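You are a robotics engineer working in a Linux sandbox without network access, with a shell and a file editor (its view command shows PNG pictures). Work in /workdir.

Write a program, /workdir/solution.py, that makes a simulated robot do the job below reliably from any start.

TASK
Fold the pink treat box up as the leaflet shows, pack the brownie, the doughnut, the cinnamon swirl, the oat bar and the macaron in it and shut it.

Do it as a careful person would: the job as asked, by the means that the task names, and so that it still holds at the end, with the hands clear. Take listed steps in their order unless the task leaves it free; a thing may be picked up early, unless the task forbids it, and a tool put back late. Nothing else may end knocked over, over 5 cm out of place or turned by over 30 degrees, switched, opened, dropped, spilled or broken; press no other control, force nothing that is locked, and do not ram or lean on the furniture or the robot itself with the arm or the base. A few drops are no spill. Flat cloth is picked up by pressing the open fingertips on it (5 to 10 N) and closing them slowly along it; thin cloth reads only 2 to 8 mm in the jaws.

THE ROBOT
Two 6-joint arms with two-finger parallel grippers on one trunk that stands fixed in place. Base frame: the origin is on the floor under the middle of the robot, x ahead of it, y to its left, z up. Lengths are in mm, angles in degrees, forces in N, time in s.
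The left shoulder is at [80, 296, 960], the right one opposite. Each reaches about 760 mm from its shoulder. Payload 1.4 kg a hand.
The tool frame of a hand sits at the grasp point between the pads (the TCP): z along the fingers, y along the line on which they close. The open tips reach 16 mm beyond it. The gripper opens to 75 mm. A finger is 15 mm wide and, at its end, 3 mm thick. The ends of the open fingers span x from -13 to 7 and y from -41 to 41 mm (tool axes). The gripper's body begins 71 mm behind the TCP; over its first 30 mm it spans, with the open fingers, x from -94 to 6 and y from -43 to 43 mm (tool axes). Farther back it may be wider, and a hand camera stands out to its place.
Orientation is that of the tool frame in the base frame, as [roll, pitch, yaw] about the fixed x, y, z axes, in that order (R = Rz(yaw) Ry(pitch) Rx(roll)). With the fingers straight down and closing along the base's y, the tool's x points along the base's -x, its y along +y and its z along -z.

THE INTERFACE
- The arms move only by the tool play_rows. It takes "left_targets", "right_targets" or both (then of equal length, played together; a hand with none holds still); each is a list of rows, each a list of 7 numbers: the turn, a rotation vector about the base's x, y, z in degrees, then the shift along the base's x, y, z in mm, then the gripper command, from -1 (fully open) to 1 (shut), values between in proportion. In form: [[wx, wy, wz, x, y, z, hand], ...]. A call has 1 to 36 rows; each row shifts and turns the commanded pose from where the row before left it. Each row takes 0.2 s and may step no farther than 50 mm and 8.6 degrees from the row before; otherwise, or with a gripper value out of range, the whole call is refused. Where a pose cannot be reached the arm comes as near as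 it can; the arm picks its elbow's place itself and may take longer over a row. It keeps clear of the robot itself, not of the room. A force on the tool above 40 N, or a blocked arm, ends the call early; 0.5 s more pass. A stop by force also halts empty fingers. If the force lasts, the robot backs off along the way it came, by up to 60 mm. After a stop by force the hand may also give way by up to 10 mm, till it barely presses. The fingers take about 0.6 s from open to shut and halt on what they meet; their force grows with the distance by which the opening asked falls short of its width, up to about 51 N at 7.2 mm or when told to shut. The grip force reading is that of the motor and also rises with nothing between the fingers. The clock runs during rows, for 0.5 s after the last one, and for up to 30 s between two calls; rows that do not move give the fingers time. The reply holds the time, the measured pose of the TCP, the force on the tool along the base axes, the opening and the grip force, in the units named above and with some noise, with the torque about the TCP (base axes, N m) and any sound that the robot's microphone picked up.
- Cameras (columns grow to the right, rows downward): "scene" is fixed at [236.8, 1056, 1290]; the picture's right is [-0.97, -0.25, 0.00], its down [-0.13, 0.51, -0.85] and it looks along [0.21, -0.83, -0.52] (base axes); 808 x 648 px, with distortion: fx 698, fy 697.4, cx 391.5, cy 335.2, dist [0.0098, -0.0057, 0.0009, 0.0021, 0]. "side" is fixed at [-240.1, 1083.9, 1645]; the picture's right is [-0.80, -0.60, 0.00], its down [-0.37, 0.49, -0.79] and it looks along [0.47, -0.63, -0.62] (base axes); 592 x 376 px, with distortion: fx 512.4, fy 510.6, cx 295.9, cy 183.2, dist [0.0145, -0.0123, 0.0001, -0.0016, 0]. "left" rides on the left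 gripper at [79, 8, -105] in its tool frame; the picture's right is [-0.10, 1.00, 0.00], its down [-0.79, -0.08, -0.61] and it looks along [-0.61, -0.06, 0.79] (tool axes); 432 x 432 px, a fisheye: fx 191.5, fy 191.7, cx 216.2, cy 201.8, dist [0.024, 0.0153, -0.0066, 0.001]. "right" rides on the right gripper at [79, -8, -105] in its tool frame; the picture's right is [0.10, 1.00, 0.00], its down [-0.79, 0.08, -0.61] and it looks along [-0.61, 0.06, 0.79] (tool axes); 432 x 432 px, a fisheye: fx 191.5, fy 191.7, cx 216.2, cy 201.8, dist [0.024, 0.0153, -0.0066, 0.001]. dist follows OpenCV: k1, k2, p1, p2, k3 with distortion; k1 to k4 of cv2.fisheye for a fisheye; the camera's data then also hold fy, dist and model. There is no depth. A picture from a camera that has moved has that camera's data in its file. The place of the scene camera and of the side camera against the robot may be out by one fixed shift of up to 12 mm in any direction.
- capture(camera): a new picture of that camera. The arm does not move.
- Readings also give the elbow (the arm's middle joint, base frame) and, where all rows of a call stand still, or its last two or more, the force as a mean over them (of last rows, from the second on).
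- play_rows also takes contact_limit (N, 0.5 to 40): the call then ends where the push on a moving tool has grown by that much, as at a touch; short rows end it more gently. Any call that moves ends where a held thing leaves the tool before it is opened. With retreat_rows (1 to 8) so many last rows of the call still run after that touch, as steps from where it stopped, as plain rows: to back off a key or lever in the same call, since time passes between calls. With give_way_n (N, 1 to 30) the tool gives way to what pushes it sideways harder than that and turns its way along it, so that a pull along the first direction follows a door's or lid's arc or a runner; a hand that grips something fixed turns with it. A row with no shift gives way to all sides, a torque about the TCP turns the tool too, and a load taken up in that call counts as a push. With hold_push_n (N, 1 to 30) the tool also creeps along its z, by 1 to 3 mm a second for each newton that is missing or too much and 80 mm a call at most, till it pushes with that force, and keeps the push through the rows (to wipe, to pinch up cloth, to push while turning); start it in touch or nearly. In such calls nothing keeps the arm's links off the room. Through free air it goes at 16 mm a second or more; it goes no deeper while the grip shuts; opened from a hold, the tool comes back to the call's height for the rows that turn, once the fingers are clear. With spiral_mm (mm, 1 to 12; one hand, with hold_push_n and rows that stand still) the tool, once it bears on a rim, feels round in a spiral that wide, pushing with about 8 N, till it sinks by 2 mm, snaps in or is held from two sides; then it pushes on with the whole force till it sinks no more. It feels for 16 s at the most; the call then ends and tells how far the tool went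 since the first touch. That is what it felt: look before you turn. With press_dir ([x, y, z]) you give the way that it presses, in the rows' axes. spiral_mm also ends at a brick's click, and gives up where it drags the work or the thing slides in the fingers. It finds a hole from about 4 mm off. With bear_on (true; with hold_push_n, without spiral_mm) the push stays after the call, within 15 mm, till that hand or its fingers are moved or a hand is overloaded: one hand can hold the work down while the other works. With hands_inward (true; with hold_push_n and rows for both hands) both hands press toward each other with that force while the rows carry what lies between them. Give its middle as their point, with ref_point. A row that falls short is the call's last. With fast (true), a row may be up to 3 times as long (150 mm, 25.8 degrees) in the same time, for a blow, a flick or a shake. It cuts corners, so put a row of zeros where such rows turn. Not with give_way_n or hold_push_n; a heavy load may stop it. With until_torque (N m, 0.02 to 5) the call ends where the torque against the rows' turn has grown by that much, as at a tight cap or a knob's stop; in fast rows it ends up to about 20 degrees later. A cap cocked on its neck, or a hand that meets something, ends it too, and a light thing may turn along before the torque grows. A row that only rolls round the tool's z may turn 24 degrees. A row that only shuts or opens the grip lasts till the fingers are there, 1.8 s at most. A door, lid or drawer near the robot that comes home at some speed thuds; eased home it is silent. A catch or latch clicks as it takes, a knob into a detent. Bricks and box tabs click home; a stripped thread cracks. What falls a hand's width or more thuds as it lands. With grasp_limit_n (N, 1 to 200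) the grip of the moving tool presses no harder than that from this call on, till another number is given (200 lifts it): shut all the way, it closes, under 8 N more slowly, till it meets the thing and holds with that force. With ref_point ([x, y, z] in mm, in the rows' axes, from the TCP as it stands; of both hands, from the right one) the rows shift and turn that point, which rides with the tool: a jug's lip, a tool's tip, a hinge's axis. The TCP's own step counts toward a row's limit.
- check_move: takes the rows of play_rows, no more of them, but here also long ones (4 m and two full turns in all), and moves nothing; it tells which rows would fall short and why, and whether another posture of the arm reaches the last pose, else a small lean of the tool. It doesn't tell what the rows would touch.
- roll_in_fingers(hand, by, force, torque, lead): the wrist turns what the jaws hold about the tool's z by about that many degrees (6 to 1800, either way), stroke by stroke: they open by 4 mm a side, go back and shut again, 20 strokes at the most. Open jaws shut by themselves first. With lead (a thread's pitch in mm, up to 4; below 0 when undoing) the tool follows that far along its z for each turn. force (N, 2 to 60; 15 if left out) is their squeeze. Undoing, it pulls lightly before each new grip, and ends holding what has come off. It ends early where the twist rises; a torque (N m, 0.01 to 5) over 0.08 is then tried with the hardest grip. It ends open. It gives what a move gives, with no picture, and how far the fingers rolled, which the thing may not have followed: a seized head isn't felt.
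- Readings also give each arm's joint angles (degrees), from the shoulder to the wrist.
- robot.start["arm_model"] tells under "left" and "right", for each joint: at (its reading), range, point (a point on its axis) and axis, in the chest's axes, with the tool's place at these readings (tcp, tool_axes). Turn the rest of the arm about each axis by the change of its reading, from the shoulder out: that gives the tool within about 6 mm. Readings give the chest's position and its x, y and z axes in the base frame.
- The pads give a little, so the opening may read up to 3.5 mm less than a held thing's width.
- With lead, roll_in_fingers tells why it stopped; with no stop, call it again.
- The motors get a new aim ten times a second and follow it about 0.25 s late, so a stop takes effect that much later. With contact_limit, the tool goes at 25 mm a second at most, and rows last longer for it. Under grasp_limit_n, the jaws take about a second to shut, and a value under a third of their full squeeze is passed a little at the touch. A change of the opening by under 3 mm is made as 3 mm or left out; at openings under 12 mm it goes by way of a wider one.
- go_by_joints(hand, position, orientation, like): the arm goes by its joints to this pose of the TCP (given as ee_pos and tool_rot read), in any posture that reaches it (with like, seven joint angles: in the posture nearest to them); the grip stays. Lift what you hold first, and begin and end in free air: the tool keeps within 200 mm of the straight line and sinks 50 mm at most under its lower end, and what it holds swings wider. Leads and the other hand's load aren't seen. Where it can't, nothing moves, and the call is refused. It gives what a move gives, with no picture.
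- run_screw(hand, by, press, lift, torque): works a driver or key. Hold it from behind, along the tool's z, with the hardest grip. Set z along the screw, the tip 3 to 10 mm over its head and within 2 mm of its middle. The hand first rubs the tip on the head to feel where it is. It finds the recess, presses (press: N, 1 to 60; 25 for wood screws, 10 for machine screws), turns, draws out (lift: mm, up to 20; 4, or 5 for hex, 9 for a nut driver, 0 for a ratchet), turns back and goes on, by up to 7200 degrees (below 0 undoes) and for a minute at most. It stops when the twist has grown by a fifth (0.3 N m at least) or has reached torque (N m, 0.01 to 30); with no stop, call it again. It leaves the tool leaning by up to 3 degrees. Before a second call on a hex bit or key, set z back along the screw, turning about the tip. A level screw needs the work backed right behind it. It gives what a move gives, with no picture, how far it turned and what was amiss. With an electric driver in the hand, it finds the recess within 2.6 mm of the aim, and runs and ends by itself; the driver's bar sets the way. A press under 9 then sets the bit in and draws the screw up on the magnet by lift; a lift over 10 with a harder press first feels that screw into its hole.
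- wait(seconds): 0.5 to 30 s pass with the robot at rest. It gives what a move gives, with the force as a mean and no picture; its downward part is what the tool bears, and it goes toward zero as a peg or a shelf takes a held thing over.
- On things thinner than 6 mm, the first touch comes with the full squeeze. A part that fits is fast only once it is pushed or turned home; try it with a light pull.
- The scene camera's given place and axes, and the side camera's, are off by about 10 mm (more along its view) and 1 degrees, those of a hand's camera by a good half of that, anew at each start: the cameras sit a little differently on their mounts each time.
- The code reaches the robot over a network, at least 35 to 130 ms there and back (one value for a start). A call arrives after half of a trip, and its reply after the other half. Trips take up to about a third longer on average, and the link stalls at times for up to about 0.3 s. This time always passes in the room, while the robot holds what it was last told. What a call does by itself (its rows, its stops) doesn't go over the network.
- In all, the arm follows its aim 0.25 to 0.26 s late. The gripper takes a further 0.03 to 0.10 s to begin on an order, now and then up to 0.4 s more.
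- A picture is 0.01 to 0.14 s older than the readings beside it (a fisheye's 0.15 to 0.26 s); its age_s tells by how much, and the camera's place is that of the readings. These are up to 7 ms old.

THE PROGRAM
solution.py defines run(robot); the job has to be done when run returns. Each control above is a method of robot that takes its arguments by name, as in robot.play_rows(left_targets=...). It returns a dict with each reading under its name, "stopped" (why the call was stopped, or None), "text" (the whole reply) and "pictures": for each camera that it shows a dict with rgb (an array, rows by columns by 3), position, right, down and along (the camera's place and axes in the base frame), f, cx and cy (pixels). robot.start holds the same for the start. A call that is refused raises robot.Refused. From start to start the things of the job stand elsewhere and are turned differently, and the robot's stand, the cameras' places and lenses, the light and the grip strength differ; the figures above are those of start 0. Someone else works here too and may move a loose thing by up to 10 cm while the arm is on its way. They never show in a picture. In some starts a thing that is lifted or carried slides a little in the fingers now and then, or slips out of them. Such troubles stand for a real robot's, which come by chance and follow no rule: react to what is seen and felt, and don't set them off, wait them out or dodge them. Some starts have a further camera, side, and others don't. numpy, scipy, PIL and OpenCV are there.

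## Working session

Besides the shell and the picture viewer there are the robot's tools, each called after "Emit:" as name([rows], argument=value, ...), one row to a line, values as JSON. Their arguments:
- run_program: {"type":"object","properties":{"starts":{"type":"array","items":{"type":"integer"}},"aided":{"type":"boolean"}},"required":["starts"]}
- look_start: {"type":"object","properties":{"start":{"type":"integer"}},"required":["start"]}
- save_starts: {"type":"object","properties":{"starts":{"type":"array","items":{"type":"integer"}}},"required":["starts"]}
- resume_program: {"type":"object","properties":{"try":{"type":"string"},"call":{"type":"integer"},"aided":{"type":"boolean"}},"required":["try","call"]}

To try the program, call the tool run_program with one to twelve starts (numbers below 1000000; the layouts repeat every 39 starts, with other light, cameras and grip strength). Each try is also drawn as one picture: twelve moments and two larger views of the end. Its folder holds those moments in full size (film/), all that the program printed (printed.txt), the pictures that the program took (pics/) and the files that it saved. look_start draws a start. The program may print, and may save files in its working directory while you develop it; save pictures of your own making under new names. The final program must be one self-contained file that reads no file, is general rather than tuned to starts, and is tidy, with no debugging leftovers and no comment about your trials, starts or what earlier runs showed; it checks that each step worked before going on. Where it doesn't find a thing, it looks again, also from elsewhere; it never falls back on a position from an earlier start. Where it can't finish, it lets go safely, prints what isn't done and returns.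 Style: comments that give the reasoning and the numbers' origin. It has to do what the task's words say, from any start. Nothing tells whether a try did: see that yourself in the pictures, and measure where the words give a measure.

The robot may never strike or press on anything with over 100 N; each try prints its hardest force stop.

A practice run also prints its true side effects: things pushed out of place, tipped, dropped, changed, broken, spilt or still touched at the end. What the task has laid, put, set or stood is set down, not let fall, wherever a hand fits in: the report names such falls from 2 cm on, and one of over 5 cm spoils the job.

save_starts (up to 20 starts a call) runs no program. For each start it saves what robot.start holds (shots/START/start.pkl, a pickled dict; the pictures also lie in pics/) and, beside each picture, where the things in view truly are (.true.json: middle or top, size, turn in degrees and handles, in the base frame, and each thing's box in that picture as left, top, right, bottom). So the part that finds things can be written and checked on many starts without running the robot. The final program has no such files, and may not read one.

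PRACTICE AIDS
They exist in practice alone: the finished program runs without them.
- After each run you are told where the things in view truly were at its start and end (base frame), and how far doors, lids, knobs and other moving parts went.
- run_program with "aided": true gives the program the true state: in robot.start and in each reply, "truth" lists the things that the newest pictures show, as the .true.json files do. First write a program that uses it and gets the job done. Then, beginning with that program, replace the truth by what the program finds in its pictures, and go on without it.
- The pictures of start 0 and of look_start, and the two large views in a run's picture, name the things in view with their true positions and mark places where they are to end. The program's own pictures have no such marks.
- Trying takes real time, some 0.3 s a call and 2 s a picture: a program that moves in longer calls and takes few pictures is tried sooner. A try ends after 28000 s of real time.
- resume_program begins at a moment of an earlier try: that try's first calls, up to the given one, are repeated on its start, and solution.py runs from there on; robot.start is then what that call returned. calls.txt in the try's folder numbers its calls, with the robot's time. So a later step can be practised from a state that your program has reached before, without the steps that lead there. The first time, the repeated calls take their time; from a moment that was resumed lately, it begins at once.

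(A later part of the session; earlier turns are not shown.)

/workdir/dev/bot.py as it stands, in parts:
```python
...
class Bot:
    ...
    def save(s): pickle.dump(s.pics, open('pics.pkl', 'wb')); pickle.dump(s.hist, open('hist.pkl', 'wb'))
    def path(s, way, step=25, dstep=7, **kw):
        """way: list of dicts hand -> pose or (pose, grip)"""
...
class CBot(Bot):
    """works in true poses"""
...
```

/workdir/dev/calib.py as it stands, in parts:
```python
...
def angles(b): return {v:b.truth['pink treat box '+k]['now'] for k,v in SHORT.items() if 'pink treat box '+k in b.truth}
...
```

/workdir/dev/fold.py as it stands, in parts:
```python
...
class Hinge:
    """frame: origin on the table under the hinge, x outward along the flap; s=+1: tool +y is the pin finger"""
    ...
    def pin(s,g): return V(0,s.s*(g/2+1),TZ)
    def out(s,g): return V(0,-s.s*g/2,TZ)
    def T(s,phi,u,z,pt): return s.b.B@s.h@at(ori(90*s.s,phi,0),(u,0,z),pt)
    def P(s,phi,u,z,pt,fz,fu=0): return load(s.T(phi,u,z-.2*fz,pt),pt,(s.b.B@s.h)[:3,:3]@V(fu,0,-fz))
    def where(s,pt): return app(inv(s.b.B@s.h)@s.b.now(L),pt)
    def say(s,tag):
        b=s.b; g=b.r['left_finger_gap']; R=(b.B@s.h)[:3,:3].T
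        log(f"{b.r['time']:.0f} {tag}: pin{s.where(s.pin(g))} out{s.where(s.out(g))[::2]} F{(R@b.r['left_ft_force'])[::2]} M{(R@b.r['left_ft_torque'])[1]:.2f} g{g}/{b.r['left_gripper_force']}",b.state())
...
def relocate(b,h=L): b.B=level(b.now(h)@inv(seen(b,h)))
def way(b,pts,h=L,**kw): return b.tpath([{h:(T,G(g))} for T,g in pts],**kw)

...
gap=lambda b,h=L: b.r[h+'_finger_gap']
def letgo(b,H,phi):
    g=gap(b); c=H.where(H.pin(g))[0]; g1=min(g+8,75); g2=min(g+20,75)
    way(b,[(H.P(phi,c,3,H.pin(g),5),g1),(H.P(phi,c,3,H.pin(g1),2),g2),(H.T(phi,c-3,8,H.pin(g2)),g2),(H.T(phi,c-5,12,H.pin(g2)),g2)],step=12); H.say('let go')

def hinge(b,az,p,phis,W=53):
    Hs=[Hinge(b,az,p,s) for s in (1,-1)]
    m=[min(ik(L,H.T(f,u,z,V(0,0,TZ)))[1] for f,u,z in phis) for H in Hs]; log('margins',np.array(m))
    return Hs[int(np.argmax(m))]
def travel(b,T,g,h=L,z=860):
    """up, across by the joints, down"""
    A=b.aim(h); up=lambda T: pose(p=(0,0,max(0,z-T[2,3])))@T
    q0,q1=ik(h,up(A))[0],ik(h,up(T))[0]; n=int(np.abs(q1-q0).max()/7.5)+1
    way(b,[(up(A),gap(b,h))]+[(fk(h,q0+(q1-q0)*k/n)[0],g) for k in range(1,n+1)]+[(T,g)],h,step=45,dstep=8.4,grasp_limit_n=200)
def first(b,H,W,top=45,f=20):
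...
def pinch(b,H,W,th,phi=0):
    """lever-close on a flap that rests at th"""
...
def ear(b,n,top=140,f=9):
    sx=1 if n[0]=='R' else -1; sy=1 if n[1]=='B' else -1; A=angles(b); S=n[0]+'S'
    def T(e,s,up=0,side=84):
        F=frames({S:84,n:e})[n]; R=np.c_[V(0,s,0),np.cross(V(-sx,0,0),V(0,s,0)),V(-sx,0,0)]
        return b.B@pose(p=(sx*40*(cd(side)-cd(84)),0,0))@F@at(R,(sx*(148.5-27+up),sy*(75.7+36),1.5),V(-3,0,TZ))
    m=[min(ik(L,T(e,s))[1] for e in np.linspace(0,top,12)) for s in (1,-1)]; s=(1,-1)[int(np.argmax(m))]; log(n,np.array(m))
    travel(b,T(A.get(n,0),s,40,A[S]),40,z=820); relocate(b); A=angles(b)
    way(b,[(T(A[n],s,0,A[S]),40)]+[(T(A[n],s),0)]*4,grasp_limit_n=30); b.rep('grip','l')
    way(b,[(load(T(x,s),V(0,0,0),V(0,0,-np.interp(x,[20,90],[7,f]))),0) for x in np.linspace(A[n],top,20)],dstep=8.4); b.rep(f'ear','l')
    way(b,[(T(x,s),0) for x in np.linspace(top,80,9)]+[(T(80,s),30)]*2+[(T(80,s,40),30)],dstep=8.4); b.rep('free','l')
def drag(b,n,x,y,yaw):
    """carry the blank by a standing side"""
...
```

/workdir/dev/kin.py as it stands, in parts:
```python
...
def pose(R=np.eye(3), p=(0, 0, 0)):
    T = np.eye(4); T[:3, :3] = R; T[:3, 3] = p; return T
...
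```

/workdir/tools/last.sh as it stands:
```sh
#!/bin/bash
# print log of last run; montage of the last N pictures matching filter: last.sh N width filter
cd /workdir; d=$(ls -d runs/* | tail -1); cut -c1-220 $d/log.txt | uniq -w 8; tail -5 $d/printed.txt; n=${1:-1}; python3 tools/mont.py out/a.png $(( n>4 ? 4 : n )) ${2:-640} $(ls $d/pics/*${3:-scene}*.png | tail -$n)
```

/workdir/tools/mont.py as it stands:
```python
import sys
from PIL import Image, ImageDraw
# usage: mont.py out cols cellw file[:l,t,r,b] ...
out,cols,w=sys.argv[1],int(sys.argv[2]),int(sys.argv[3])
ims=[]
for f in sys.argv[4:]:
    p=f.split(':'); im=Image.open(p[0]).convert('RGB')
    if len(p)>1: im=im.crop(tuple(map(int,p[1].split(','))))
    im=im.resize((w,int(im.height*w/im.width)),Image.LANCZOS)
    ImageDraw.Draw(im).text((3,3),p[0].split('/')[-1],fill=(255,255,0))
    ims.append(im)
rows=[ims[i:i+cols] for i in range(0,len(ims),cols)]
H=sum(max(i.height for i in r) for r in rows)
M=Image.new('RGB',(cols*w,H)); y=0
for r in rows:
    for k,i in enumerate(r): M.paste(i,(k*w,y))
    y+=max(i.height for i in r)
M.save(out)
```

```bash
cd /workdir; tools/last.sh | sed 's/ l p\[[^]]*\]//'; grep capture $(ls -d runs/* | tail -1)/calls.txt | tail -6
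```

```text
drag [ 22.6 -38.2]
199.4 dragged: e[2.7 1.8 0.9] r[-0.2 -0.6  0.3] F[ 0.3  0.3 -1.9] g40.5 | box 385,264,742,1,t0 LFE=-1 LBE=-1 LS=80 RS=80 
LFE [ 32.4 -57.1]
203.3 grip: e[ 2.5 -0.4  0.1] r[-0.2 -0.2  0.3] F[ 0.  -0.7 -0.7] g10.5 | box 385,264,742,1,t0 RFE=-1 LBE=-1 LS=80 RS=80 
208.0 ear: e[ 7.8 -4.7  3.4] r[-1.5 -1.1  0.3] F[ 0.9  0.8 11.6] g2.4 | box 382,268,742,3,t0 LFE=153 RFE=-1 LBE=-1 LS=84 RS=80 
213.0 free: e[ 1.4  1.2 -0.3] r[ 0.1 -0.1  0.5] F[ 0.3  0.6 -1.7] g30.3 | box 381,268,742,4,t0 LFE=79 RFE=-1 LBE=-1 LS=80 RS=80 
RFE [-54.2  12.3]
218.7 grip: e[ 2.  -0.7  0.1] r[0.2 0.3 0.1] F[-3.2  1.   1.6] g10.5 | box 381,268,742,4,t0 LFE=79 RFE=-1 RBE=-1 LS=80 RS=80 
223.4 ear: e[-2.5  2.7 10.3] r[2.  0.2 2.9] F[ 1.8 -1.8 14.8] g2.4 | box 405,298,742,-14,t0 LFE=79 RFE=132 RBE=-1 LS=80 RS=83 
228.4 free: e[ 0.3  1.8 -3.2] r[ 0.7 -0.  -0.2] F[-0.2 -0.3 -0.2] g30.3 | box 408,298,742,-14,t0 LFE=79 RFE=65 RBE=-1 LS=80 RS=81 
RBE [  9.3 -57.8]
235.4 grip: e[ 1.6 -1.1 -0.1] r[-0.3 -0.2  0.4] F[-2.9 -1.3  0.8] g4.8 | box 407,298,742,-14,t0 RFE=65 LBE=-1 RBE=-1 RS=81 
240.0 ear: e[-1.  -1.6 11.2] r[-1.2  0.7 -2.5] F[ 2.3  1.8 14.5] g2.4 | box 427,258,741,6,t0 RFE=65 LBE=-1 RBE=130 LS=80 RS=82 
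245.1 free: e[ 0.7 -1.4 -0.6] r[-0.1  0.1  0.4] F[-0.1 -0.2  0.3] g29.6 | box 429,258,742,6,t0 RFE=65 LBE=-1 RBE=62 LS=80 RS=81 
LBE [-55.9  35.8]
253.8 grip: e[ 1.8 -0.5  0.6] r[0.1 0.5 0.3] F[ 0.5 -0.3 -0.8] g9.2 | box 429,258,742,6,t0 LFE=79 LBE=-1 RBE=62 LS=80 RS=81 
258.4 ear: e[9.3 1.1 4.4] r[ 0.5 -1.9  0.1] F[ 1.5 -0.7 14. ] g2.4 | box 429,257,741,6,t0 LFE=79 LBE=154 RBE=62 LS=85 RS=81 
263.2 free: e[ 0.3 -1.4 -1.3] r[ 0.6  0.  -0.1] F[-0.1  0.  -0.7] g30.3 | box 427,258,742,6,t0 LFE=79 LBE=80 RBE=62 LS=80 RS=81 
drag [ 35.7 -33.7]
276.1 dragged: e[ 3.3  0.5 -1.1] r[ 0.2 -0.3 -0.1] F[ 0.4 -0.6 -1.6] g40.5 | box 392,258,742,36,t0 LFE=79 RFE=65 LBE=80 RBE=62 LS=79 
ears done
margins [12.3 -1.9]
282 push: pin[-9.6  2.2  6.5] out[54.8  1.4] F[4.2 3.1] M-0.15 g63.6/0.3 box 392,258,742,36,t0 LFE=79 RFE=65 LBE=80 LS=79 RS=81
284 press: pin[-12.7   0.6   0.5] out[51.8 -3.4] F[ 2.5 21.5] M-0.75 g63.6/0.2 box 392,258,742,36,t0 LFE=79 RFE=65 LBE=80 LS=79 RS=81
286 bite: pin[-6.5  1.9  0.8] out[50.8 -2. ] F[ 0.7 21.3] M0.24 g56.4/13.0 box 393,257,742,36,t0 LFE=79 RFE=65 LBE=80 LS=79 RS=81
287 phi 2: pin[-7.9  1.6  0.3] out[49.5  1.4] F[ 3.3 21.1] M0.63 g56.4/12.6 box 393,257,742,36,t0 WT=2 IW=2 LFE=79 RFE=65 LBE=80 LS=79 RS=81
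288 phi 12: pin[-8.2  1.6  0. ] out[47.7 11.3] F[ 2.4 22.7] M0.62 g56.1/10.3 box 393,257,741,36,t0 WT=8 IW=8 LFE=79 RFE=65 LBE=80 LS=79 RS=81
290 phi 22: pin[-6.1  1.6  0.4] out[44.  20.4] F[ 1.4 21.6] M0.71 g53.0/10.0 box 393,257,742,36,t0 WT=12 IW=15 LFE=79 RFE=73 LBE=80 LS=79 RS=83
292 phi 33: pin[-0.4  2.   2.1] out[40.  29.1] F[-0.2 16. ] M0.37 g47.6/17.1 box 393,257,741,36,t0 WT=7 IW=30 LFE=79 RFE=90 LBE=80 LS=79 RS=90
STOP stopped in row 4 (left hand): the held thing left the tool; the commanded pose i
293 phi 45: pin[5.2 3.2 5.8] out[38.3 36.9] F[0.1 1.6] M-0.02 g44.5/0.0 box 392,258,742,36,t0 WT=-2 IW=8 LFE=79 RFE=97 LBE=80 LS=79 RS=82
295 let go: pin[-2.3  0.4  9.1] out[44.4 54.7] F[ 1.4 -2.2] M-0.04 g64.3/0.1 box 384,262,742,38,t0 FW=-1 WT=-2 IW=7 LFE=79 RFE=97 LBE=80 LS=79 RS=78
301 push: pin[-12.1  -2.    6.3] out[52.9  0.5] F[3.3 8.5] M-0.34 g64.3/0.3 box 383,263,742,38,t0 FW=-1 WT=-2 IW=8 LFE=79 RFE=68 LBE=80 LS=79 RS=77
303 press: pin[-15.7  -3.8  -0.6] out[49.5 -5. ] F[ 0.1 26.5] M-1.04 g64.3/0.1 box 383,263,742,38,t0 FW=-1 WT=-2 IW=8 LFE=79 RFE=68 LBE=80 LS=79 RS=77
304 bite: pin[-10.3  -3.   -0.9] out[48.7 -3.5] F[ 5.8 25.6] M0.69 g58.1/15.5 box 385,261,742,38,t0 IW=8 LFE=79 RFE=68 LBE=80 LS=79 RS=77
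306 phi 2: pin[-10.7  -2.9  -0.6] out[48.3  1. ] F[ 5.1 24.8] M0.64 g58.1/14.9 box 385,261,742,38,t0 WT=1 IW=12 LFE=79 RFE=68 LBE=80 LS=79 RS=77
307 phi 12: pin[-10.7  -3.3  -1.2] out[46.6 10.6] F[ 2.8 27.1] M0.69 g57.5/11.1 box 385,261,742,38,t0 WT=5 IW=20 LFE=79 RFE=68 LBE=80 LS=79 RS=77
309 phi 22: pin[-7.4 -3.5 -0.8] out[41.5 19.7] F[ 2.  23.2] M0.51 g52.0/16.1 box 385,261,742,38,t0 WT=7 IW=29 LFE=79 RFE=80 LBE=80 LS=79 RS=78
311 phi 33: pin[-1.9 -1.8  1.5] out[38.1 28.6] F[ 2.2 16.5] M0.26 g47.3/11.5 box 385,262,742,38,t0 WT=5 IW=40 LFE=79 RFE=94 LBE=80 LS=79 RS=79
312 phi 45: pin[-0.5 -1.6  2. ] out[33.3 36.5] F[-1.6 17.7] M0.41 g47.3/11.4 box 385,262,742,38,t0 WT=5 IW=52 LFE=79 RFE=120 LBE=80 LS=79 RS=78
314 let go: pin[-8.2 -1.4  9.3] out[40.8 56.9] F[ 0.  -1.3] M-0.04 g67.3/0.1 box 376,272,742,41,t0 IW=22 LFE=79 RFE=96 LBE=80 LS=79 RS=74
148 276.2 s capture
149 276.3 s capture
151 280.1 s capture
161 295.2 s capture
163 298.7 s capture
173 314.4 s capture
```

```bash
cd /workdir; python3 - <<'E'
s=open('dev/fold.py').read()
s=s.replace("(sx*(148.5-27+up),sy*(75.7+36),1.5)","(sx*(148.5-24+up),sy*(75.7+(51 if s*sy>0 else 38)),1.5)").replace("[(T(A[n],s),0)]*4","[(T(A[n],s),0)]*5")
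open('dev/fold.py','w').write(s)
E
cat > solution.py <<'E'
import sys; sys.path.insert(0,'/workdir/dev')
import fold
from fold import *
def run(robot):
    b=CBot(robot,CAL[3]); fold.TZ=16; b.cap('scene'); b.B=b.box()
    drag(b,'LS',385,260,-3)
    for n in ('LFE','RFE','RBE','LBE'):
        ear(b,n,155,10); relocate(b)
    drag(b,'LS',380,255,38); b.cap('scene'); log('ears done')
    H=hinge(b,-90,(-28,-139),[(-6,25,25),(45,15,22)])
    first(b,H,51.5,33); first(b,H,51.5,42); b.cap('scene')
    pinch(b,H,51.5,angles(b)['IW']); b.cap('scene')
    b.save()
E
```

```text
(no output)
```

Emit:
resume_program(try="024_start3", call=113, aided=true)

```text
start 3: the program ran to its end; ended at 324 s after 67 calls; force stops 0; side effects: none; picture: runs/030_start3/film.png
truly, at the start (base frame, mm): pink treat box middle [379.0, 255.0, 741.0], turned 37.0 degrees; brownie middle [556.0, -131.0, 766.0], turned 115.0 degrees; pink treat box inside top [377.0, 256.0, 743.0], turned 37.0 degrees; doughnut middle [477.0, -161.0, 763.0], turned 111.0 degrees; cinnamon swirl middle [397.0, -192.0, 763.0], turned 151.0 degrees; oat bar middle [498.0, -43.0, 763.0], turned -162.0 degrees; macaron middle [386.0, -86.0, 764.0], turned 111.0 degrees; pink treat box left front ear middle [345.0, 96.0, 741.0], turned to -0.0 degrees (shut 90.0, open 0.0); pink treat box left side middle [281.0, 180.0, 741.0], turned to 0.0 degrees (shut 90.0, open 0.0); pink treat box front wall middle [443.0, 171.0, 741.0], turned to -0.0 degrees (shut 90.0, open 0.0); pink treat box wall top middle [461.0, 147.0, 741.0], turned to -0.0 degrees (shut 90.0, open 0.0); serving board middle [459.0, -109.0, 746.0], turned 111.0 degrees; pink treat box inner wall middle [479.0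, 124.0, 741.0], turned to -0.0 degrees (shut 90.0, open 0.0); pink treat box left back ear middle [217.0, 263.0, 741.0], turned to 0.0 degrees (shut 90.0, open 0.0); pink treat box back wall middle [314.0, 339.0, 741.0], turned to -0.0 degrees (shut 90.0, open 0.0); pink treat box right front ear middle [540.0, 246.0, 741.0], turned to -0.0 degrees (shut 90.0, open 0.0)
truly, at the end (base frame, mm): pink treat box middle [390.0, 287.0, 742.0], turned 35.0 degrees; brownie middle [556.0, -131.0, 766.0], turned 115.0 degrees; pink treat box inside top [389.0, 289.0, 743.0], turned 35.0 degrees; doughnut middle [477.0, -161.0, 763.0], turned 111.0 degrees; cinnamon swirl middle [397.0, -192.0, 763.0], turned 151.0 degrees; oat bar middle [498.0, -43.0, 763.0], turned -162.0 degrees; macaron middle [386.0, -86.0, 764.0], turned 111.0 degrees; pink treat box inner wall middle [486.0, 153.0, 742.0], turned to 2.9 degrees (shut 90.0, open 0.0); pink treat box wall top middle [469.0, 177.0, 742.0], turned to -1.3 degrees (shut 90.0, open 0.0); pink treat box front wall middle [451.0, 201.0, 742.0], turned to -0.1 degrees (shut 90.0, open 0.0); pink treat box left front ear middle [379.0, 172.0, 774.0], turned to 66.2 degrees (shut 90.0, open 0.0); pink treat box right front ear middle [496.0, 263.0, 772.0], turned to 78.9 degrees (shut 90.0, open 0.0); pink treat box left side middle [307.0, 228.0, 768.0], turned to 77.1 degrees (shut 90.0, open 0.0); pink treat box right side middle [472.0, 345.0, 768.0], turned to 81.0 degrees (shut 90.0, open 0.0); serving board middle [459.0, -109.0, 746.0], turned 111.0 degrees; pink treat box left back ear middle [283.0, 311.0, 774.0], turned to 79.3 degrees (shut 90.0, open 0.0)
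truly, parts that move: pink treat box left front ear turns from 90 (shut) to 0 (open) degrees: -0 at the start, -1.3 to 150.4 on the way, 66.2 at the end; pink treat box left side turns from 90 (shut) to 0 (open) degrees: 0 at the start, 0 to 84.8 on the way, 77.1 at the end; pink treat box front wall turns from 90 (shut) to 0 (open) degrees: -0 at the start, -0.1 to 0.4 on the way, -0.1 at the end; pink treat box wall top turns from 90 (shut) to 0 (open) degrees: -0 at the start, -1.4 to 10.8 on the way, -1.3 at the end; pink treat box inner wall turns from 90 (shut) to 0 (open) degrees: -0 at the start, -0 to 17.4 on the way, 2.9 at the end; pink treat box left back ear turns from 90 (shut) to 0 (open) degrees: 0 at the start, -1.3 to 154.1 on the way, 79.3 at the end; pink treat box back wall turns from 90 (shut) to 0 (open) degrees: -0 at the start, -0.4 to 0.1 on the way, -0.1 at the end; pink treat box right front ear turns from 90 (shut) to 0 (open) degrees: -0 at the start, -1.1 to 153.3 on the way, 78.9 at the end
```

```bash
cd /workdir; tools/last.sh | sed 's/ l p\[[^]]*\]//' | grep -v grip:; grep capture $(ls -d runs/* | tail -1)/calls.txt | tail -7
```

```text
drag [ 22.6 -38.2]
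199.4 dragged: e[2.3 1.5 0.3] r[-0.1 -0.3  0.4] F[ 0.   0.4 -1.7] g40.5 | box 385,262,742,2,t0 LFE=-1 LBE=-1 LS=80 RS=80 
LFE [ 33.4 -60. ]
208.2 ear: e[ 5.8 -1.9  2.3] r[-0.8 -0.5  0.2] F[0.7 0.8 8.3] g2.4 | box 379,269,742,8,t0 LFE=150 RFE=-1 LBE=-1 LS=84 RS=80 
213.2 free: e[ 0.6  1.5 -0.1] r[ 0.2 -0.   0.6] F[ 0.5  0.6 -1.5] g30.3 | box 377,269,742,8,t0 LFE=77 RFE=-1 LBE=-1 LS=80 RS=80 
RFE [-57.5   7.9]
223.7 ear: e[0.7 2.6 4.6] r[ 1.  -0.1  0.6] F[-1.4  0.   6.1] g2.4 | box 378,271,742,7,t0 LFE=77 RFE=153 RBE=-1 LS=80 RS=85 
228.7 free: e[-0.1  0.6 -2.5] r[0.3 0.1 0.5] F[ 0.1 -0.2 -0.3] g30.3 | box 381,272,742,7,t0 LFE=77 RFE=79 RBE=-1 LS=80 RS=81 
RBE [ 25.3 -53.7]
240.3 ear: e[ 2.6 -2.5  4.5] r[-0.7  0.1 -0.1] F[-1.9 -0.5  6. ] g2.4 | box 382,272,741,8,t0 LFE=77 RFE=79 RBE=154 LS=80 RS=84 
245.3 free: e[ 1.6 -0.7  0.2] r[0.5 0.  0.5] F[-1.6 -0.7  0.5] g30.3 | box 383,271,742,8,t0 LFE=77 RFE=79 LBE=-1 RBE=80 LS=80 RS=81 
LBE [-58.8  26.5]
257.7 ear: e[6.7 1.5 2.8] r[ 0.5 -1.1  0.3] F[ 1.2 -1.4 12.8] g2.4 | box 382,271,741,8,t0 LFE=77 LBE=154 RBE=80 LS=85 RS=81 
262.7 free: e[ 1.  -1.  -1.3] r[ 0.5 -0.1 -0. ] F[-0.5 -0.1 -0.8] g30.3 | box 381,271,742,8,t0 LFE=77 LBE=80 RBE=80 LS=80 RS=81 
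drag [ 25.2 -35.7]
275.4 dragged: e[ 3.4 -0.3 -0.8] r[ 0.  -0.1 -0.1] F[ 0.4 -0.6 -1.7] g40.5 | box 383,258,742,37,t0 LFE=77 RFE=79 LBE=80 RBE=80 LS=80 
ears done
margins [23.4  3.4]
281 push: pin[-9.4  2.7  6.7] out[55.   1.5] F[4.4 3. ] M-0.15 g63.6/0.3 box 383,258,742,37,t0 LFE=77 RFE=79 LBE=80 LS=80 RS=81
283 press: pin[-11.8   0.9   1. ] out[52.3 -3.1] F[ 1.1 22.2] M-0.78 g63.2/0.0 box 383,258,742,37,t0 LFE=77 RFE=79 LBE=80 LS=80 RS=81
285 bite: pin[-5.9  2.2  0.7] out[50.8 -2. ] F[ 2.8 21.6] M0.48 g55.8/14.9 box 384,257,742,37,t0 LFE=77 RFE=79 LBE=80 LS=80 RS=81
286 phi 2: pin[-6.8  1.6  0.3] out[49.3  1.5] F[ 2.7 21.3] M0.56 g55.1/12.5 box 384,257,742,37,t0 WT=2 IW=3 LFE=77 RFE=79 LBE=80 LS=80 RS=81
287 phi 12: pin[-7.1  1.7 -0.1] out[47.5 10.7] F[ 2.7 21.8] M0.63 g54.7/11.1 box 384,257,742,37,t0 WT=8 IW=8 LFE=77 RFE=79 LBE=80 LS=80 RS=81
289 phi 22: pin[-4.9  1.   0.4] out[45.2 20.6] F[ 0.1 22.8] M0.57 g53.0/16.6 box 384,257,742,37,t0 WT=11 IW=16 LFE=77 RFE=79 LBE=80 LS=80 RS=81
291 phi 33: pin[-0.4  3.1  1.3] out[37.8 26. ] F[ 0.1 15.8] M0.25 g44.5/0.0 box 386,261,742,37,t0 WT=-1 IW=3 LFE=77 RFE=86 LBE=80 LS=80 RS=86
292 phi 33: pin[-0.1  2.8  0.8] out[38.1 25.6] F[-3.1 24.9] M0.78 g44.5/0.0 box 386,261,742,37,t0 WT=-1 IW=3 LFE=77 RFE=87 LBE=80 LS=80 RS=86
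294 let go: pin[-3.3  1.7 11.8] out[52.1 47.6] F[ 1.4 -1.9] M-0.04 g64.9/0.1 box 387,264,742,36,t0 WT=-1 IW=3 LFE=77 RFE=81 LBE=80 LS=80 RS=81
299 push: pin[-8.9  1.   6.3] out[56.9  1.5] F[4.2 3.2] M-0.14 g64.9/0.5 box 387,264,742,36,t0 WT=-1 IW=3 LFE=77 RFE=79 LBE=80 LS=80 RS=81
301 press: pin[-12.5  -0.6   0. ] out[53.3 -3.7] F[ 2.9 24. ] M-0.64 g64.9/0.5 box 387,264,742,36,t0 IW=3 LFE=77 RFE=79 LBE=80 LS=80 RS=81
303 bite: pin[-6.7 -1.2 -0. ] out[51. -3.] F[ 3.7 21.5] M0.53 g56.8/14.9 box 388,262,742,36,t0 IW=3 LFE=77 RFE=79 LBE=80 LS=80 RS=81
304 phi 2: pin[-7.6  0.6  0.3] out[49.8  1.5] F[ 4.1 21.1] M0.57 g56.4/13.6 box 388,262,742,36,t0 WT=2 IW=6 LFE=77 RFE=79 LBE=80 LS=80 RS=81
305 phi 12: pin[-7.9  0.2 -0.1] out[48.1 11.1] F[ 1.8 23.4] M0.62 g56.1/11.3 box 388,262,742,36,t0 WT=7 IW=12 LFE=77 RFE=79 LBE=80 LS=80 RS=81
308 phi 22: pin[-4.6  0.9  1. ] out[45.4 21.4] F[ 0.6 21.2] M0.45 g53.0/9.9 box 388,263,742,36,t0 WT=8 IW=17 LFE=77 RFE=79 LBE=80 LS=80 RS=81
309 phi 33: pin[-2.5  7.6  1.1] out[34.1 23.2] F[-0.5 26.4] M1.54 g41.8/0.0 box 392,264,742,38,t0 IW=4 LFE=77 RFE=81 LBE=80 LS=80 RS=82
310 phi 42: pin[ 4.1 16.3  2.5] out[35.7 31.7] F[ 2.3 16.9] M1.12 g42.2/0.0 box 405,275,742,38,t0 IW=4 LFE=70 RFE=80 LBE=80 LS=79 RS=92
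312 let go: pin[ 0.5  3.7 12.4] out[47.6 54.6] F[ 1.6 -1.7] M-0.01 g62.2/0.0 box 398,278,741,35,t0 IW=4 LFE=66 RFE=91 LBE=79 LS=77 RS=85
319 nip: pin[27.3  1.8  7. ] out[28.3  7. ] F[-2.1  0.1] M0.01 g0.0/8.4 box 390,287,742,35,t0 WT=-1 IW=3 LFE=66 RFE=79 LBE=79 LS=77 RS=81
320 rise 14: pin[46.2  1.8 14.1] out[47.2 14.1] F[-3.4  0.7] M-0.05 g0.0/8.9 box 390,287,742,35,t0 WT=-1 IW=3 LFE=66 RFE=79 LBE=79 LS=77 RS=81
321 rise 29: pin[44.2  1.  22. ] out[45.2 22. ] F[3.3 0.3] M-0.07 g0.0/8.2 box 390,287,742,35,t0 WT=-1 IW=3 LFE=66 RFE=79 LBE=79 LS=77 RS=81
323 rise 65: pin[20.1 -1.3 44.6] out[21.1 44.6] F[ 2.6 -1.5] M0.01 g0.0/8.6 box 390,287,742,35,t0 WT=-1 IW=3 LFE=66 RFE=79 LBE=79 LS=77 RS=81
324 rise 90: pin[-0.5  0.1 50.1] out[ 0.5 50. ] F[ 2.4 -0.7] M0.03 g0.0/8.9 box 390,287,742,35,t0 WT=-1 IW=3 LFE=66 RFE=79 LBE=79 LS=77 RS=81
148 275.4 s capture
149 275.6 s capture
151 279.1 s capture
162 297.1 s capture
172 312.6 s capture
174 314.9 s capture
180 324.2 s capture
```

```bash
cd /workdir; sed -n 40,50p runs/024_start3/calls.txt
cat > solution.py <<'E'
import sys; sys.path.insert(0,'/workdir/dev')
import fold
from fold import *
def run(robot):
    b=CBot(robot,CAL[3]); fold.TZ=16; b.B=b.box()
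    H=Hinge(b,90-37,(0,0),1)
    H=hinge(b,90-37,(0,0),[(0,0,0),(30,0,0)]); p=H.pin(50)
    travel(b,H.T(5,0,25,p),50,z=830)
    for phi in (4,15,30,45):
      way(b,[(H.T(phi,0,12,p),50)]); b.cap('scene')
      way(b,[(H.P(phi,0,3,p,f),50) for f in (0,4,8,12,12)]); H.say(f'phi {phi}')
      for u in (25,50,0,-25):
        way(b,[(H.P(phi,u,3,p,12),50)],step=5); H.say(f'u {u}')
      way(b,[(H.P(phi,H.where(p)[0],3,p,f),50) for f in (12,6,0)])
    way(b,[(H.T(0,0,50,p),50)])
E
```

```text
40 48.6 s capture
41 50.3 s play_rows
42 51.4 s wait
43 51.5 s capture
44 54.3 s play_rows
45 58.8 s play_rows
46 58.9 s capture
47 60.4 s play_rows
48 60.5 s capture
49 64.6 s play_rows
50 64.7 s capture
```

Emit:
run_program(starts=[3], aided=true)

```text
start 3: the program ran to its end; ended at 50 s after 34 calls; force stops 0; side effects: none; picture: runs/031_start3/film.png
truly, at the start (base frame, mm): pink treat box middle [379.0, 255.0, 741.0], turned 37.0 degrees; brownie middle [556.0, -131.0, 766.0], turned 115.0 degrees; pink treat box inside top [377.0, 256.0, 743.0], turned 37.0 degrees; doughnut middle [477.0, -161.0, 763.0], turned 111.0 degrees; cinnamon swirl middle [397.0, -192.0, 763.0], turned 151.0 degrees; oat bar middle [498.0, -43.0, 763.0], turned -162.0 degrees; macaron middle [386.0, -86.0, 764.0], turned 111.0 degrees; pink treat box left front ear middle [345.0, 96.0, 741.0], turned to -0.0 degrees (shut 90.0, open 0.0); pink treat box left side middle [281.0, 180.0, 741.0], turned to 0.0 degrees (shut 90.0, open 0.0); pink treat box front wall middle [443.0, 171.0, 741.0], turned to -0.0 degrees (shut 90.0, open 0.0); pink treat box wall top middle [461.0, 147.0, 741.0], turned to -0.0 degrees (shut 90.0, open 0.0); serving board middle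 [459.0, -109.0, 746.0], turned 111.0 degrees; pink treat box inner wall middle [479.0, 124.0, 741.0], turned to -0.0 degrees (shut 90.0, open 0.0); pink treat box left back ear middle [217.0, 263.0, 741.0], turned to 0.0 degrees (shut 90.0, open 0.0); pink treat box back wall middle [314.0, 339.0, 741.0], turned to -0.0 degrees (shut 90.0, open 0.0); pink treat box right front ear middle [540.0, 246.0, 741.0], turned to -0.0 degrees (shut 90.0, open 0.0)
truly, at the end (base frame, mm): pink treat box middle [364.0, 255.0, 742.0], turned 34.0 degrees; brownie middle [556.0, -131.0, 766.0], turned 115.0 degrees; pink treat box inside top [363.0, 257.0, 743.0], turned 34.0 degrees; doughnut middle [477.0, -161.0, 763.0], turned 111.0 degrees; cinnamon swirl middle [397.0, -192.0, 763.0], turned 151.0 degrees; oat bar middle [498.0, -43.0, 763.0], turned -162.0 degrees; macaron middle [386.0, -86.0, 764.0], turned 111.0 degrees; pink treat box back wall middle [305.0, 343.0, 742.0], turned to -0.0 degrees (shut 90.0, open 0.0); pink treat box right side middle [466.0, 324.0, 742.0], turned to 0.0 degrees (shut 90.0, open 0.0); pink treat box front wall middle [423.0, 168.0, 742.0], turned to 0.0 degrees (shut 90.0, open 0.0); pink treat box right back ear middle [407.0, 411.0, 742.0], turned to 0.0 degrees (shut 90.0, open 0.0); pink treat box left side middle [262.0, 186.0, 742.0], turned to 0.0 degrees (shut 90.0, open 0.0); pink treat box wall top middle [440.0, 143.0, 742.0], turned to -0.0 degrees (shut 90.0, open 0.0); pink treat box right front ear middle [525.0, 237.0, 742.0], turned to 0.0 degrees (shut 90.0, open 0.0); pink treat box left back ear middle [203.0, 274.0, 742.0], turned to 0.1 degrees (shut 90.0, open 0.0); pink treat box inner wall middle [456.0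, 119.0, 742.0], turned to -0.0 degrees (shut 90.0, open 0.0)
truly, parts that move: pink treat box left front ear turns from 90 (shut) to 0 (open) degrees: -0 at the start, -0 to -0 on the way, 0 at the end; pink treat box left side turns from 90 (shut) to 0 (open) degrees: 0 at the start, 0 to 0 on the way, 0 at the end; pink treat box front wall turns from 90 (shut) to 0 (open) degrees: -0 at the start, -0 to -0 on the way, 0 at the end; pink treat box wall top turns from 90 (shut) to 0 (open) degrees: -0 at the start, -0 to -0 on the way, -0 at the end; pink treat box inner wall turns from 90 (shut) to 0 (open) degrees: -0 at the start, -0 to -0 on the way, -0 at the end; pink treat box left back ear turns from 90 (shut) to 0 (open) degrees: 0 at the start, 0 to 0.1 on the way, 0.1 at the end; pink treat box back wall turns from 90 (shut) to 0 (open) degrees: -0 at the start, -0 to -0 on the way, -0 at the end; pink treat box right front ear turns from 90 (shut) to 0 (open) degrees: -0 at the start, -0 to -0 on the way, 0 at the end
```

```bash
cd /workdir; tools/last.sh | sed 's/ out\[[^]]*\]//'
```

```text
margins [-52.7  42.1]
4 phi 4: pin[0.8 0.9 1.7] F[ 0.2 13.7] M0.32 g50.0/0.1 box 379,255,741,37,t0 
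6 u 25: pin[12.3  1.4  1.6] F[-3.3  8.2] M0.29 g50.3/1.9 box 378,263,741,38,t0 
8 u 50: pin[34.7  1.6  1.6] F[-3.8 11. ] M0.28 g50.3/1.6 box 378,280,741,39,t0 
10 u 0: pin[19.6  2.4  1.8] F[ 6.4 14.6] M0.25 g49.3/0.0 box 377,273,741,39,t0 
12 u -25: pin[0.3 4.3 1.7] F[ 6.4 16.3] M0.26 g49.3/0.1 box 375,256,741,37,t0 
16 phi 15: pin[-1.  1.  2.] F[-0.2 15.6] M0.41 g49.6/0.1 box 376,256,741,37,t0 
18 u 25: pin[4.8 0.8 1.6] F[-6.4 15.3] M0.51 g50.3/2.5 box 376,258,741,37,t0 
19 u 50: pin[27.7  1.2  1.8] F[-7.6 13.9] M0.51 g50.3/2.1 box 375,277,741,39,t0 
22 u 0: pin[15.1  2.2  2.2] F[4.5 9.9] M0.12 g49.6/0.1 box 374,273,741,38,t0 
24 u -25: pin[-10.4   4.2   2.3] F[4.8 8.8] M0.11 g49.6/0.1 box 372,251,741,37,t0 
28 phi 30: pin[-1.2  0.4  2.5] F[-2.5 14. ] M0.30 g49.6/0.0 box 372,251,741,37,t0 
29 u 25: pin[7.9 2.7 1.2] F[-9.2 21.1] M0.65 g50.0/0.1 box 372,257,741,37,t0 
31 u 50: pin[30.2  2.6  1.2] F[-9.6 21.5] M0.63 g50.0/0.1 box 371,278,741,38,t0 
34 u 0: pin[7.9 2.6 3. ] F[3.3 6.9] M-0.00 g49.6/0.0 box 369,265,741,37,t0 
35 u -25: pin[-15.7   4.1   3.2] F[1.9 7.6] M0.10 g49.6/0.2 box 368,244,741,36,t0 
39 phi 45: pin[-1.2  1.3  3.1] F[-1.8 10.1] M0.14 g49.6/0.0 box 368,244,741,36,t0 
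41 u 25: pin[19.7  4.6  2.9] F[-7.5 14.2] M0.37 g49.3/0.1 box 364,263,741,36,t0 
42 u 50: pin[45.1  7.9  2.8] F[-5.6 14.2] M0.33 g49.3/0.0 box 360,288,741,36,t0 
45 u 0: pin[5.1 4.2 3.5] F[3.6 5.2] M-0.08 g49.6/0.1 box 364,260,741,34,t0 
47 u -25: pin[-18.2   3.9   3.4] F[3.2 4.8] M-0.08 g49.6/0.1 box 364,256,741,34,t0 
```

```bash
cd /workdir
cat >> dev/fold.py <<'E'
def stroke(b,H,W,top=50,f=22,n1=16,n2=24,mid=8):
    g=W+10; o=H.out(g)
    travel(b,H.T(-6,W+5,25,o),g,z=830); relocate(b)
    way(b,[(H.T(-6,W+5,4,o),g),(H.T(-6,W+5,-.7,o),g),(H.T(-6,W-6,-.7,o),g)],step=6); H.say('push')
    u=H.where(o)[0]; b.B=b.B@H.h@pose(p=(min(0,u-W+.5),0,0))@inv(H.h)
    way(b,[(H.P(-3.5,W-1,0,o,f*k,-3),g) for k in (.3,.7,1)],step=6); H.say('press')
    c=H.where(H.pin(g))[0]
    way(b,[(H.P(-2.5,c+3,3,H.pin(g-3),f,-3),g-25)]*3,dstep=2,grasp_limit_n=n1); H.say('bite')
    p=H.pin(gap(b)); c=H.where(p)[0]
    way(b,[(H.P(x,c,3,p,f,-4),g-25) for x in np.linspace(-2.5,mid,5)[1:]],dstep=4); H.say('mid')
    p=H.pin(gap(b)); c=H.where(p)[0]
    way(b,[(H.P(x,c,3,p,f*(1-max(0,x-30)/50),-4),g-25) for x in np.arange(mid,top+1,3)],dstep=4,grasp_limit_n=n2); H.say('top')
    letgo(b,H,top)
E
cat > solution.py <<'E'
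import sys; sys.path.insert(0,'/workdir/dev')
import fold
from fold import *
def run(robot):
    k=3 if abs([t for t in robot.start['truth'] if t['name']=='pink treat box'][0]['yaw']-37)<3 else 1
    b=CBot(robot,CAL[k]); fold.TZ={3:16,1:17.4}[k]; b.B=b.box()
    for n,az,p,W in [('IW',-90,(0,-139),51.5),('RS',0,(96.5,0),53.5),('LS',180,(-96.5,0),53.5),('RW',0,(92,215),45),('FL',90,(0,280),44),('LW',180,(-92,215),45)][:4 if k==3 else 6]:
        log(n); H=hinge(b,az,p,[(-6,25,25),(50,15,22)]); stroke(b,H,W)
E
```

```text
(no output)
```

Emit:
run_program(starts=[3,1], aided=true)

```text
start 3: the program ran to its end; ended at 63 s after 32 calls; force stops 0; side effects: none; picture: runs/032_start3/film.png
truly, at the start (base frame, mm): pink treat box middle [379.0, 255.0, 741.0], turned 37.0 degrees; brownie middle [556.0, -131.0, 766.0], turned 115.0 degrees; pink treat box inside top [377.0, 256.0, 743.0], turned 37.0 degrees; doughnut middle [477.0, -161.0, 763.0], turned 111.0 degrees; cinnamon swirl middle [397.0, -192.0, 763.0], turned 151.0 degrees; oat bar middle [498.0, -43.0, 763.0], turned -162.0 degrees; macaron middle [386.0, -86.0, 764.0], turned 111.0 degrees; pink treat box left front ear middle [345.0, 96.0, 741.0], turned to -0.0 degrees (shut 90.0, open 0.0); pink treat box left side middle [281.0, 180.0, 741.0], turned to 0.0 degrees (shut 90.0, open 0.0); pink treat box front wall middle [443.0, 171.0, 741.0], turned to -0.0 degrees (shut 90.0, open 0.0); pink treat box wall top middle [461.0, 147.0, 741.0], turned to -0.0 degrees (shut 90.0, open 0.0); serving board middle [459.0, -109.0, 746.0], turned 111.0 degrees; pink treat box inner wall middle [479.0, 124.0, 741.0], turned to -0.0 degrees (shut 90.0, open 0.0); pink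 treat box left back ear middle [217.0, 263.0, 741.0], turned to 0.0 degrees (shut 90.0, open 0.0); pink treat box back wall middle [314.0, 339.0, 741.0], turned to -0.0 degrees (shut 90.0, open 0.0); pink treat box right front ear middle [540.0, 246.0, 741.0], turned to -0.0 degrees (shut 90.0, open 0.0)
truly, at the end (base frame, mm): pink treat box middle [378.0, 254.0, 742.0], turned 38.0 degrees; brownie middle [556.0, -131.0, 766.0], turned 115.0 degrees; pink treat box inside top [377.0, 255.0, 743.0], turned 38.0 degrees; doughnut middle [477.0, -161.0, 763.0], turned 111.0 degrees; cinnamon swirl middle [397.0, -192.0, 763.0], turned 151.0 degrees; oat bar middle [498.0, -43.0, 763.0], turned -162.0 degrees; macaron middle [386.0, -86.0, 764.0], turned 111.0 degrees; pink treat box right lid wing middle [336.0, 488.0, 743.0], turned to 3.7 degrees (shut 90.0, open 0.0); pink treat box lid middle [250.0, 416.0, 741.0], turned to 0.0 degrees (shut 90.0, open 0.0); pink treat box right back ear middle [409.0, 412.0, 742.0], turned to 0.0 degrees (shut 90.0, open 0.0); pink treat box lid flap middle [191.0, 491.0, 742.0], turned to 0.1 degrees (shut 90.0, open 0.0); pink treat box back wall middle [312.0, 337.0, 742.0], turned to -0.0 degrees (shut 90.0, open 0.0); pink treat box left lid wing middle [160.0, 349.0, 742.0], turned to 0.0 degrees (shut 90.0, open 0.0); pink treat box right side middle [474.0, 330.0, 742.0], turned to 0.0 degrees (shut 90.0, open 0.0); serving board middle [459.0, -109.0, 746.0], turned 111.0 degrees; pink treat box left back ear middle [216.0, 260.0, 743.0], turned to 0.0 degrees (shut 90.0, open 0.0)
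truly, parts that move: pink treat box left front ear turns from 90 (shut) to 0 (open) degrees: -0 at the start, -0 to 0.2 on the way, 0.2 at the end; pink treat box left side turns from 90 (shut) to 0 (open) degrees: 0 at the start, 0 to 11.1 on the way, 3.6 at the end; pink treat box front wall turns from 90 (shut) to 0 (open) degrees: -0 at the start, -0.1 to 0.3 on the way, 0.2 at the end; pink treat box wall top turns from 90 (shut) to 0 (open) degrees: -0 at the start, -0.1 to 7.9 on the way, -0.1 at the end; pink treat box inner wall turns from 90 (shut) to 0 (open) degrees: -0 at the start, -0 to 47 on the way, 18.6 at the end; pink treat box left back ear turns from 90 (shut) to 0 (open) degrees: 0 at the start, 0 to 0 on the way, 0 at the end; pink treat box back wall turns from 90 (shut) to 0 (open) degrees: -0 at the start, -0 to -0 on the way, -0 at the end; pink treat box right front ear turns from 90 (shut) to 0 (open) degrees: -0 at the start, -0 to -0 on the way, 0 at the end

start 1: the program ran to its end; ended at 109 s after 51 calls; force stops 0; side effects: treat box lid is still touched; picture: runs/032_start1/film.png
truly, at the start (base frame, mm): pink treat box middle [395.0, 230.0, 741.0], turned -2.0 degrees; brownie middle [275.0, -77.0, 766.0], turned -86.0 degrees; pink treat box inside top [395.0, 232.0, 743.0], turned -2.0 degrees; doughnut middle [359.0, -76.0, 763.0], turned -90.0 degrees; cinnamon swirl middle [445.0, -76.0, 763.0], turned -50.0 degrees; oat bar middle [299.0, -180.0, 763.0], turned -3.0 degrees; macaron middle [419.0, -179.0, 764.0], turned -90.0 degrees; pink treat box front wall middle [391.0, 124.0, 741.0], turned to -0.0 degrees (shut 90.0, open 0.0); pink treat box wall top middle [390.0, 95.0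, 741.0], turned to -0.0 degrees (shut 90.0, open 0.0); pink treat box left front ear middle [268.0, 130.0, 741.0], turned to -0.0 degrees (shut 90.0, open 0.0); pink treat box left side middle [272.0, 235.0, 741.0], turned to 0.0 degrees (shut 90.0, open 0.0); pink treat box inner wall middle [389.0, 65.0, 741.0], turned to -0.0 degrees (shut 90.0, open 0.0); pink treat box right front ear middle [514.0, 120.0, 741.0], turned to -0.0 degrees (shut 90.0, open 0.0); pink treat box right side middle [518.0, 225.0, 741.0], turned to 0.0 degrees (shut 90.0, open 0.0); pink treat box back wall middle [400.0, 336.0, 741.0], turned to -0.0 degrees (shut 90.0, open 0.0); pink treat box left back ear middle [277.0, 340.0, 741.0], turned to 0.0 degrees (shut 90.0, open 0.0)
truly, at the end (base frame, mm): pink treat box middle [414.0, 225.0, 742.0], turned -3.0 degrees; brownie middle [275.0, -77.0, 766.0], turned -86.0 degrees; pink treat box inside top [414.0, 227.0, 744.0], turned -3.0 degrees; doughnut middle [359.0, -76.0, 763.0], turned -90.0 degrees; cinnamon swirl middle [445.0, -76.0, 763.0], turned -50.0 degrees; oat bar middle [299.0, -180.0, 763.0], turned -3.0 degrees; macaron middle [419.0, -179.0, 764.0], turned -90.0 degrees; pink treat box left lid wing middle [314.0, 440.0, 743.0], turned to 0.6 degrees (shut 90.0, open 0.0); pink treat box lid middle [426.0, 431.0, 742.0], turned to -1.1 degrees (shut 90.0, open 0.0); pink treat box left back ear middle [297.0, 337.0, 743.0], turned to 0.1 degrees (shut 90.0, open 0.0); pink treat box lid flap middle [431.0, 525.0, 749.0], turned to 19.4 degrees (shut 90.0, open 0.0); pink treat box back wall middle [420.0, 330.0, 743.0], turned to -0.0 degrees (shut 90.0, open 0.0); pink treat box right lid wing middle [538.0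, 428.0, 742.0], turned to 0.1 degrees (shut 90.0, open 0.0); pink treat box left side middle [291.0, 232.0, 742.0], turned to 0.0 degrees (shut 90.0, open 0.0); pink treat box right back ear middle [543.0, 323.0, 743.0], turned to 0.1 degrees (shut 90.0, open 0.0); pink treat box right side middle [537.0, 218.0, 743.0], turned to 0.0 degrees (shut 90.0, open 0.0)
truly, parts that move: pink treat box front wall turns from 90 (shut) to 0 (open) degrees: -0 at the start, -0.1 to 0.1 on the way, 0.1 at the end; pink treat box wall top turns from 90 (shut) to 0 (open) degrees: -0 at the start, -0.2 to 6.7 on the way, -0.2 at the end; pink treat box left front ear turns from 90 (shut) to 0 (open) degrees: -0 at the start, -0 to 0.1 on the way, 0.1 at the end; pink treat box left side turns from 90 (shut) to 0 (open) degrees: 0 at the start, 0 to 11.6 on the way, 0 at the end; pink treat box inner wall turns from 90 (shut) to 0 (open) degrees: -0 at the start, -0.1 to 47 on the way, 18.8 at the end; pink treat box right front ear turns from 90 (shut) to 0 (open) degrees: -0 at the start, -0 to -0 on the way, 0 at the end; pink treat box right side turns from 90 (shut) to 0 (open) degrees: 0 at the start, 0 to 12.7 on the way, 0 at the end; pink treat box back wall turns from 90 (shut) to 0 (open) degrees: -0 at the start, -0 to -0 on the way, -0 at the end
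```

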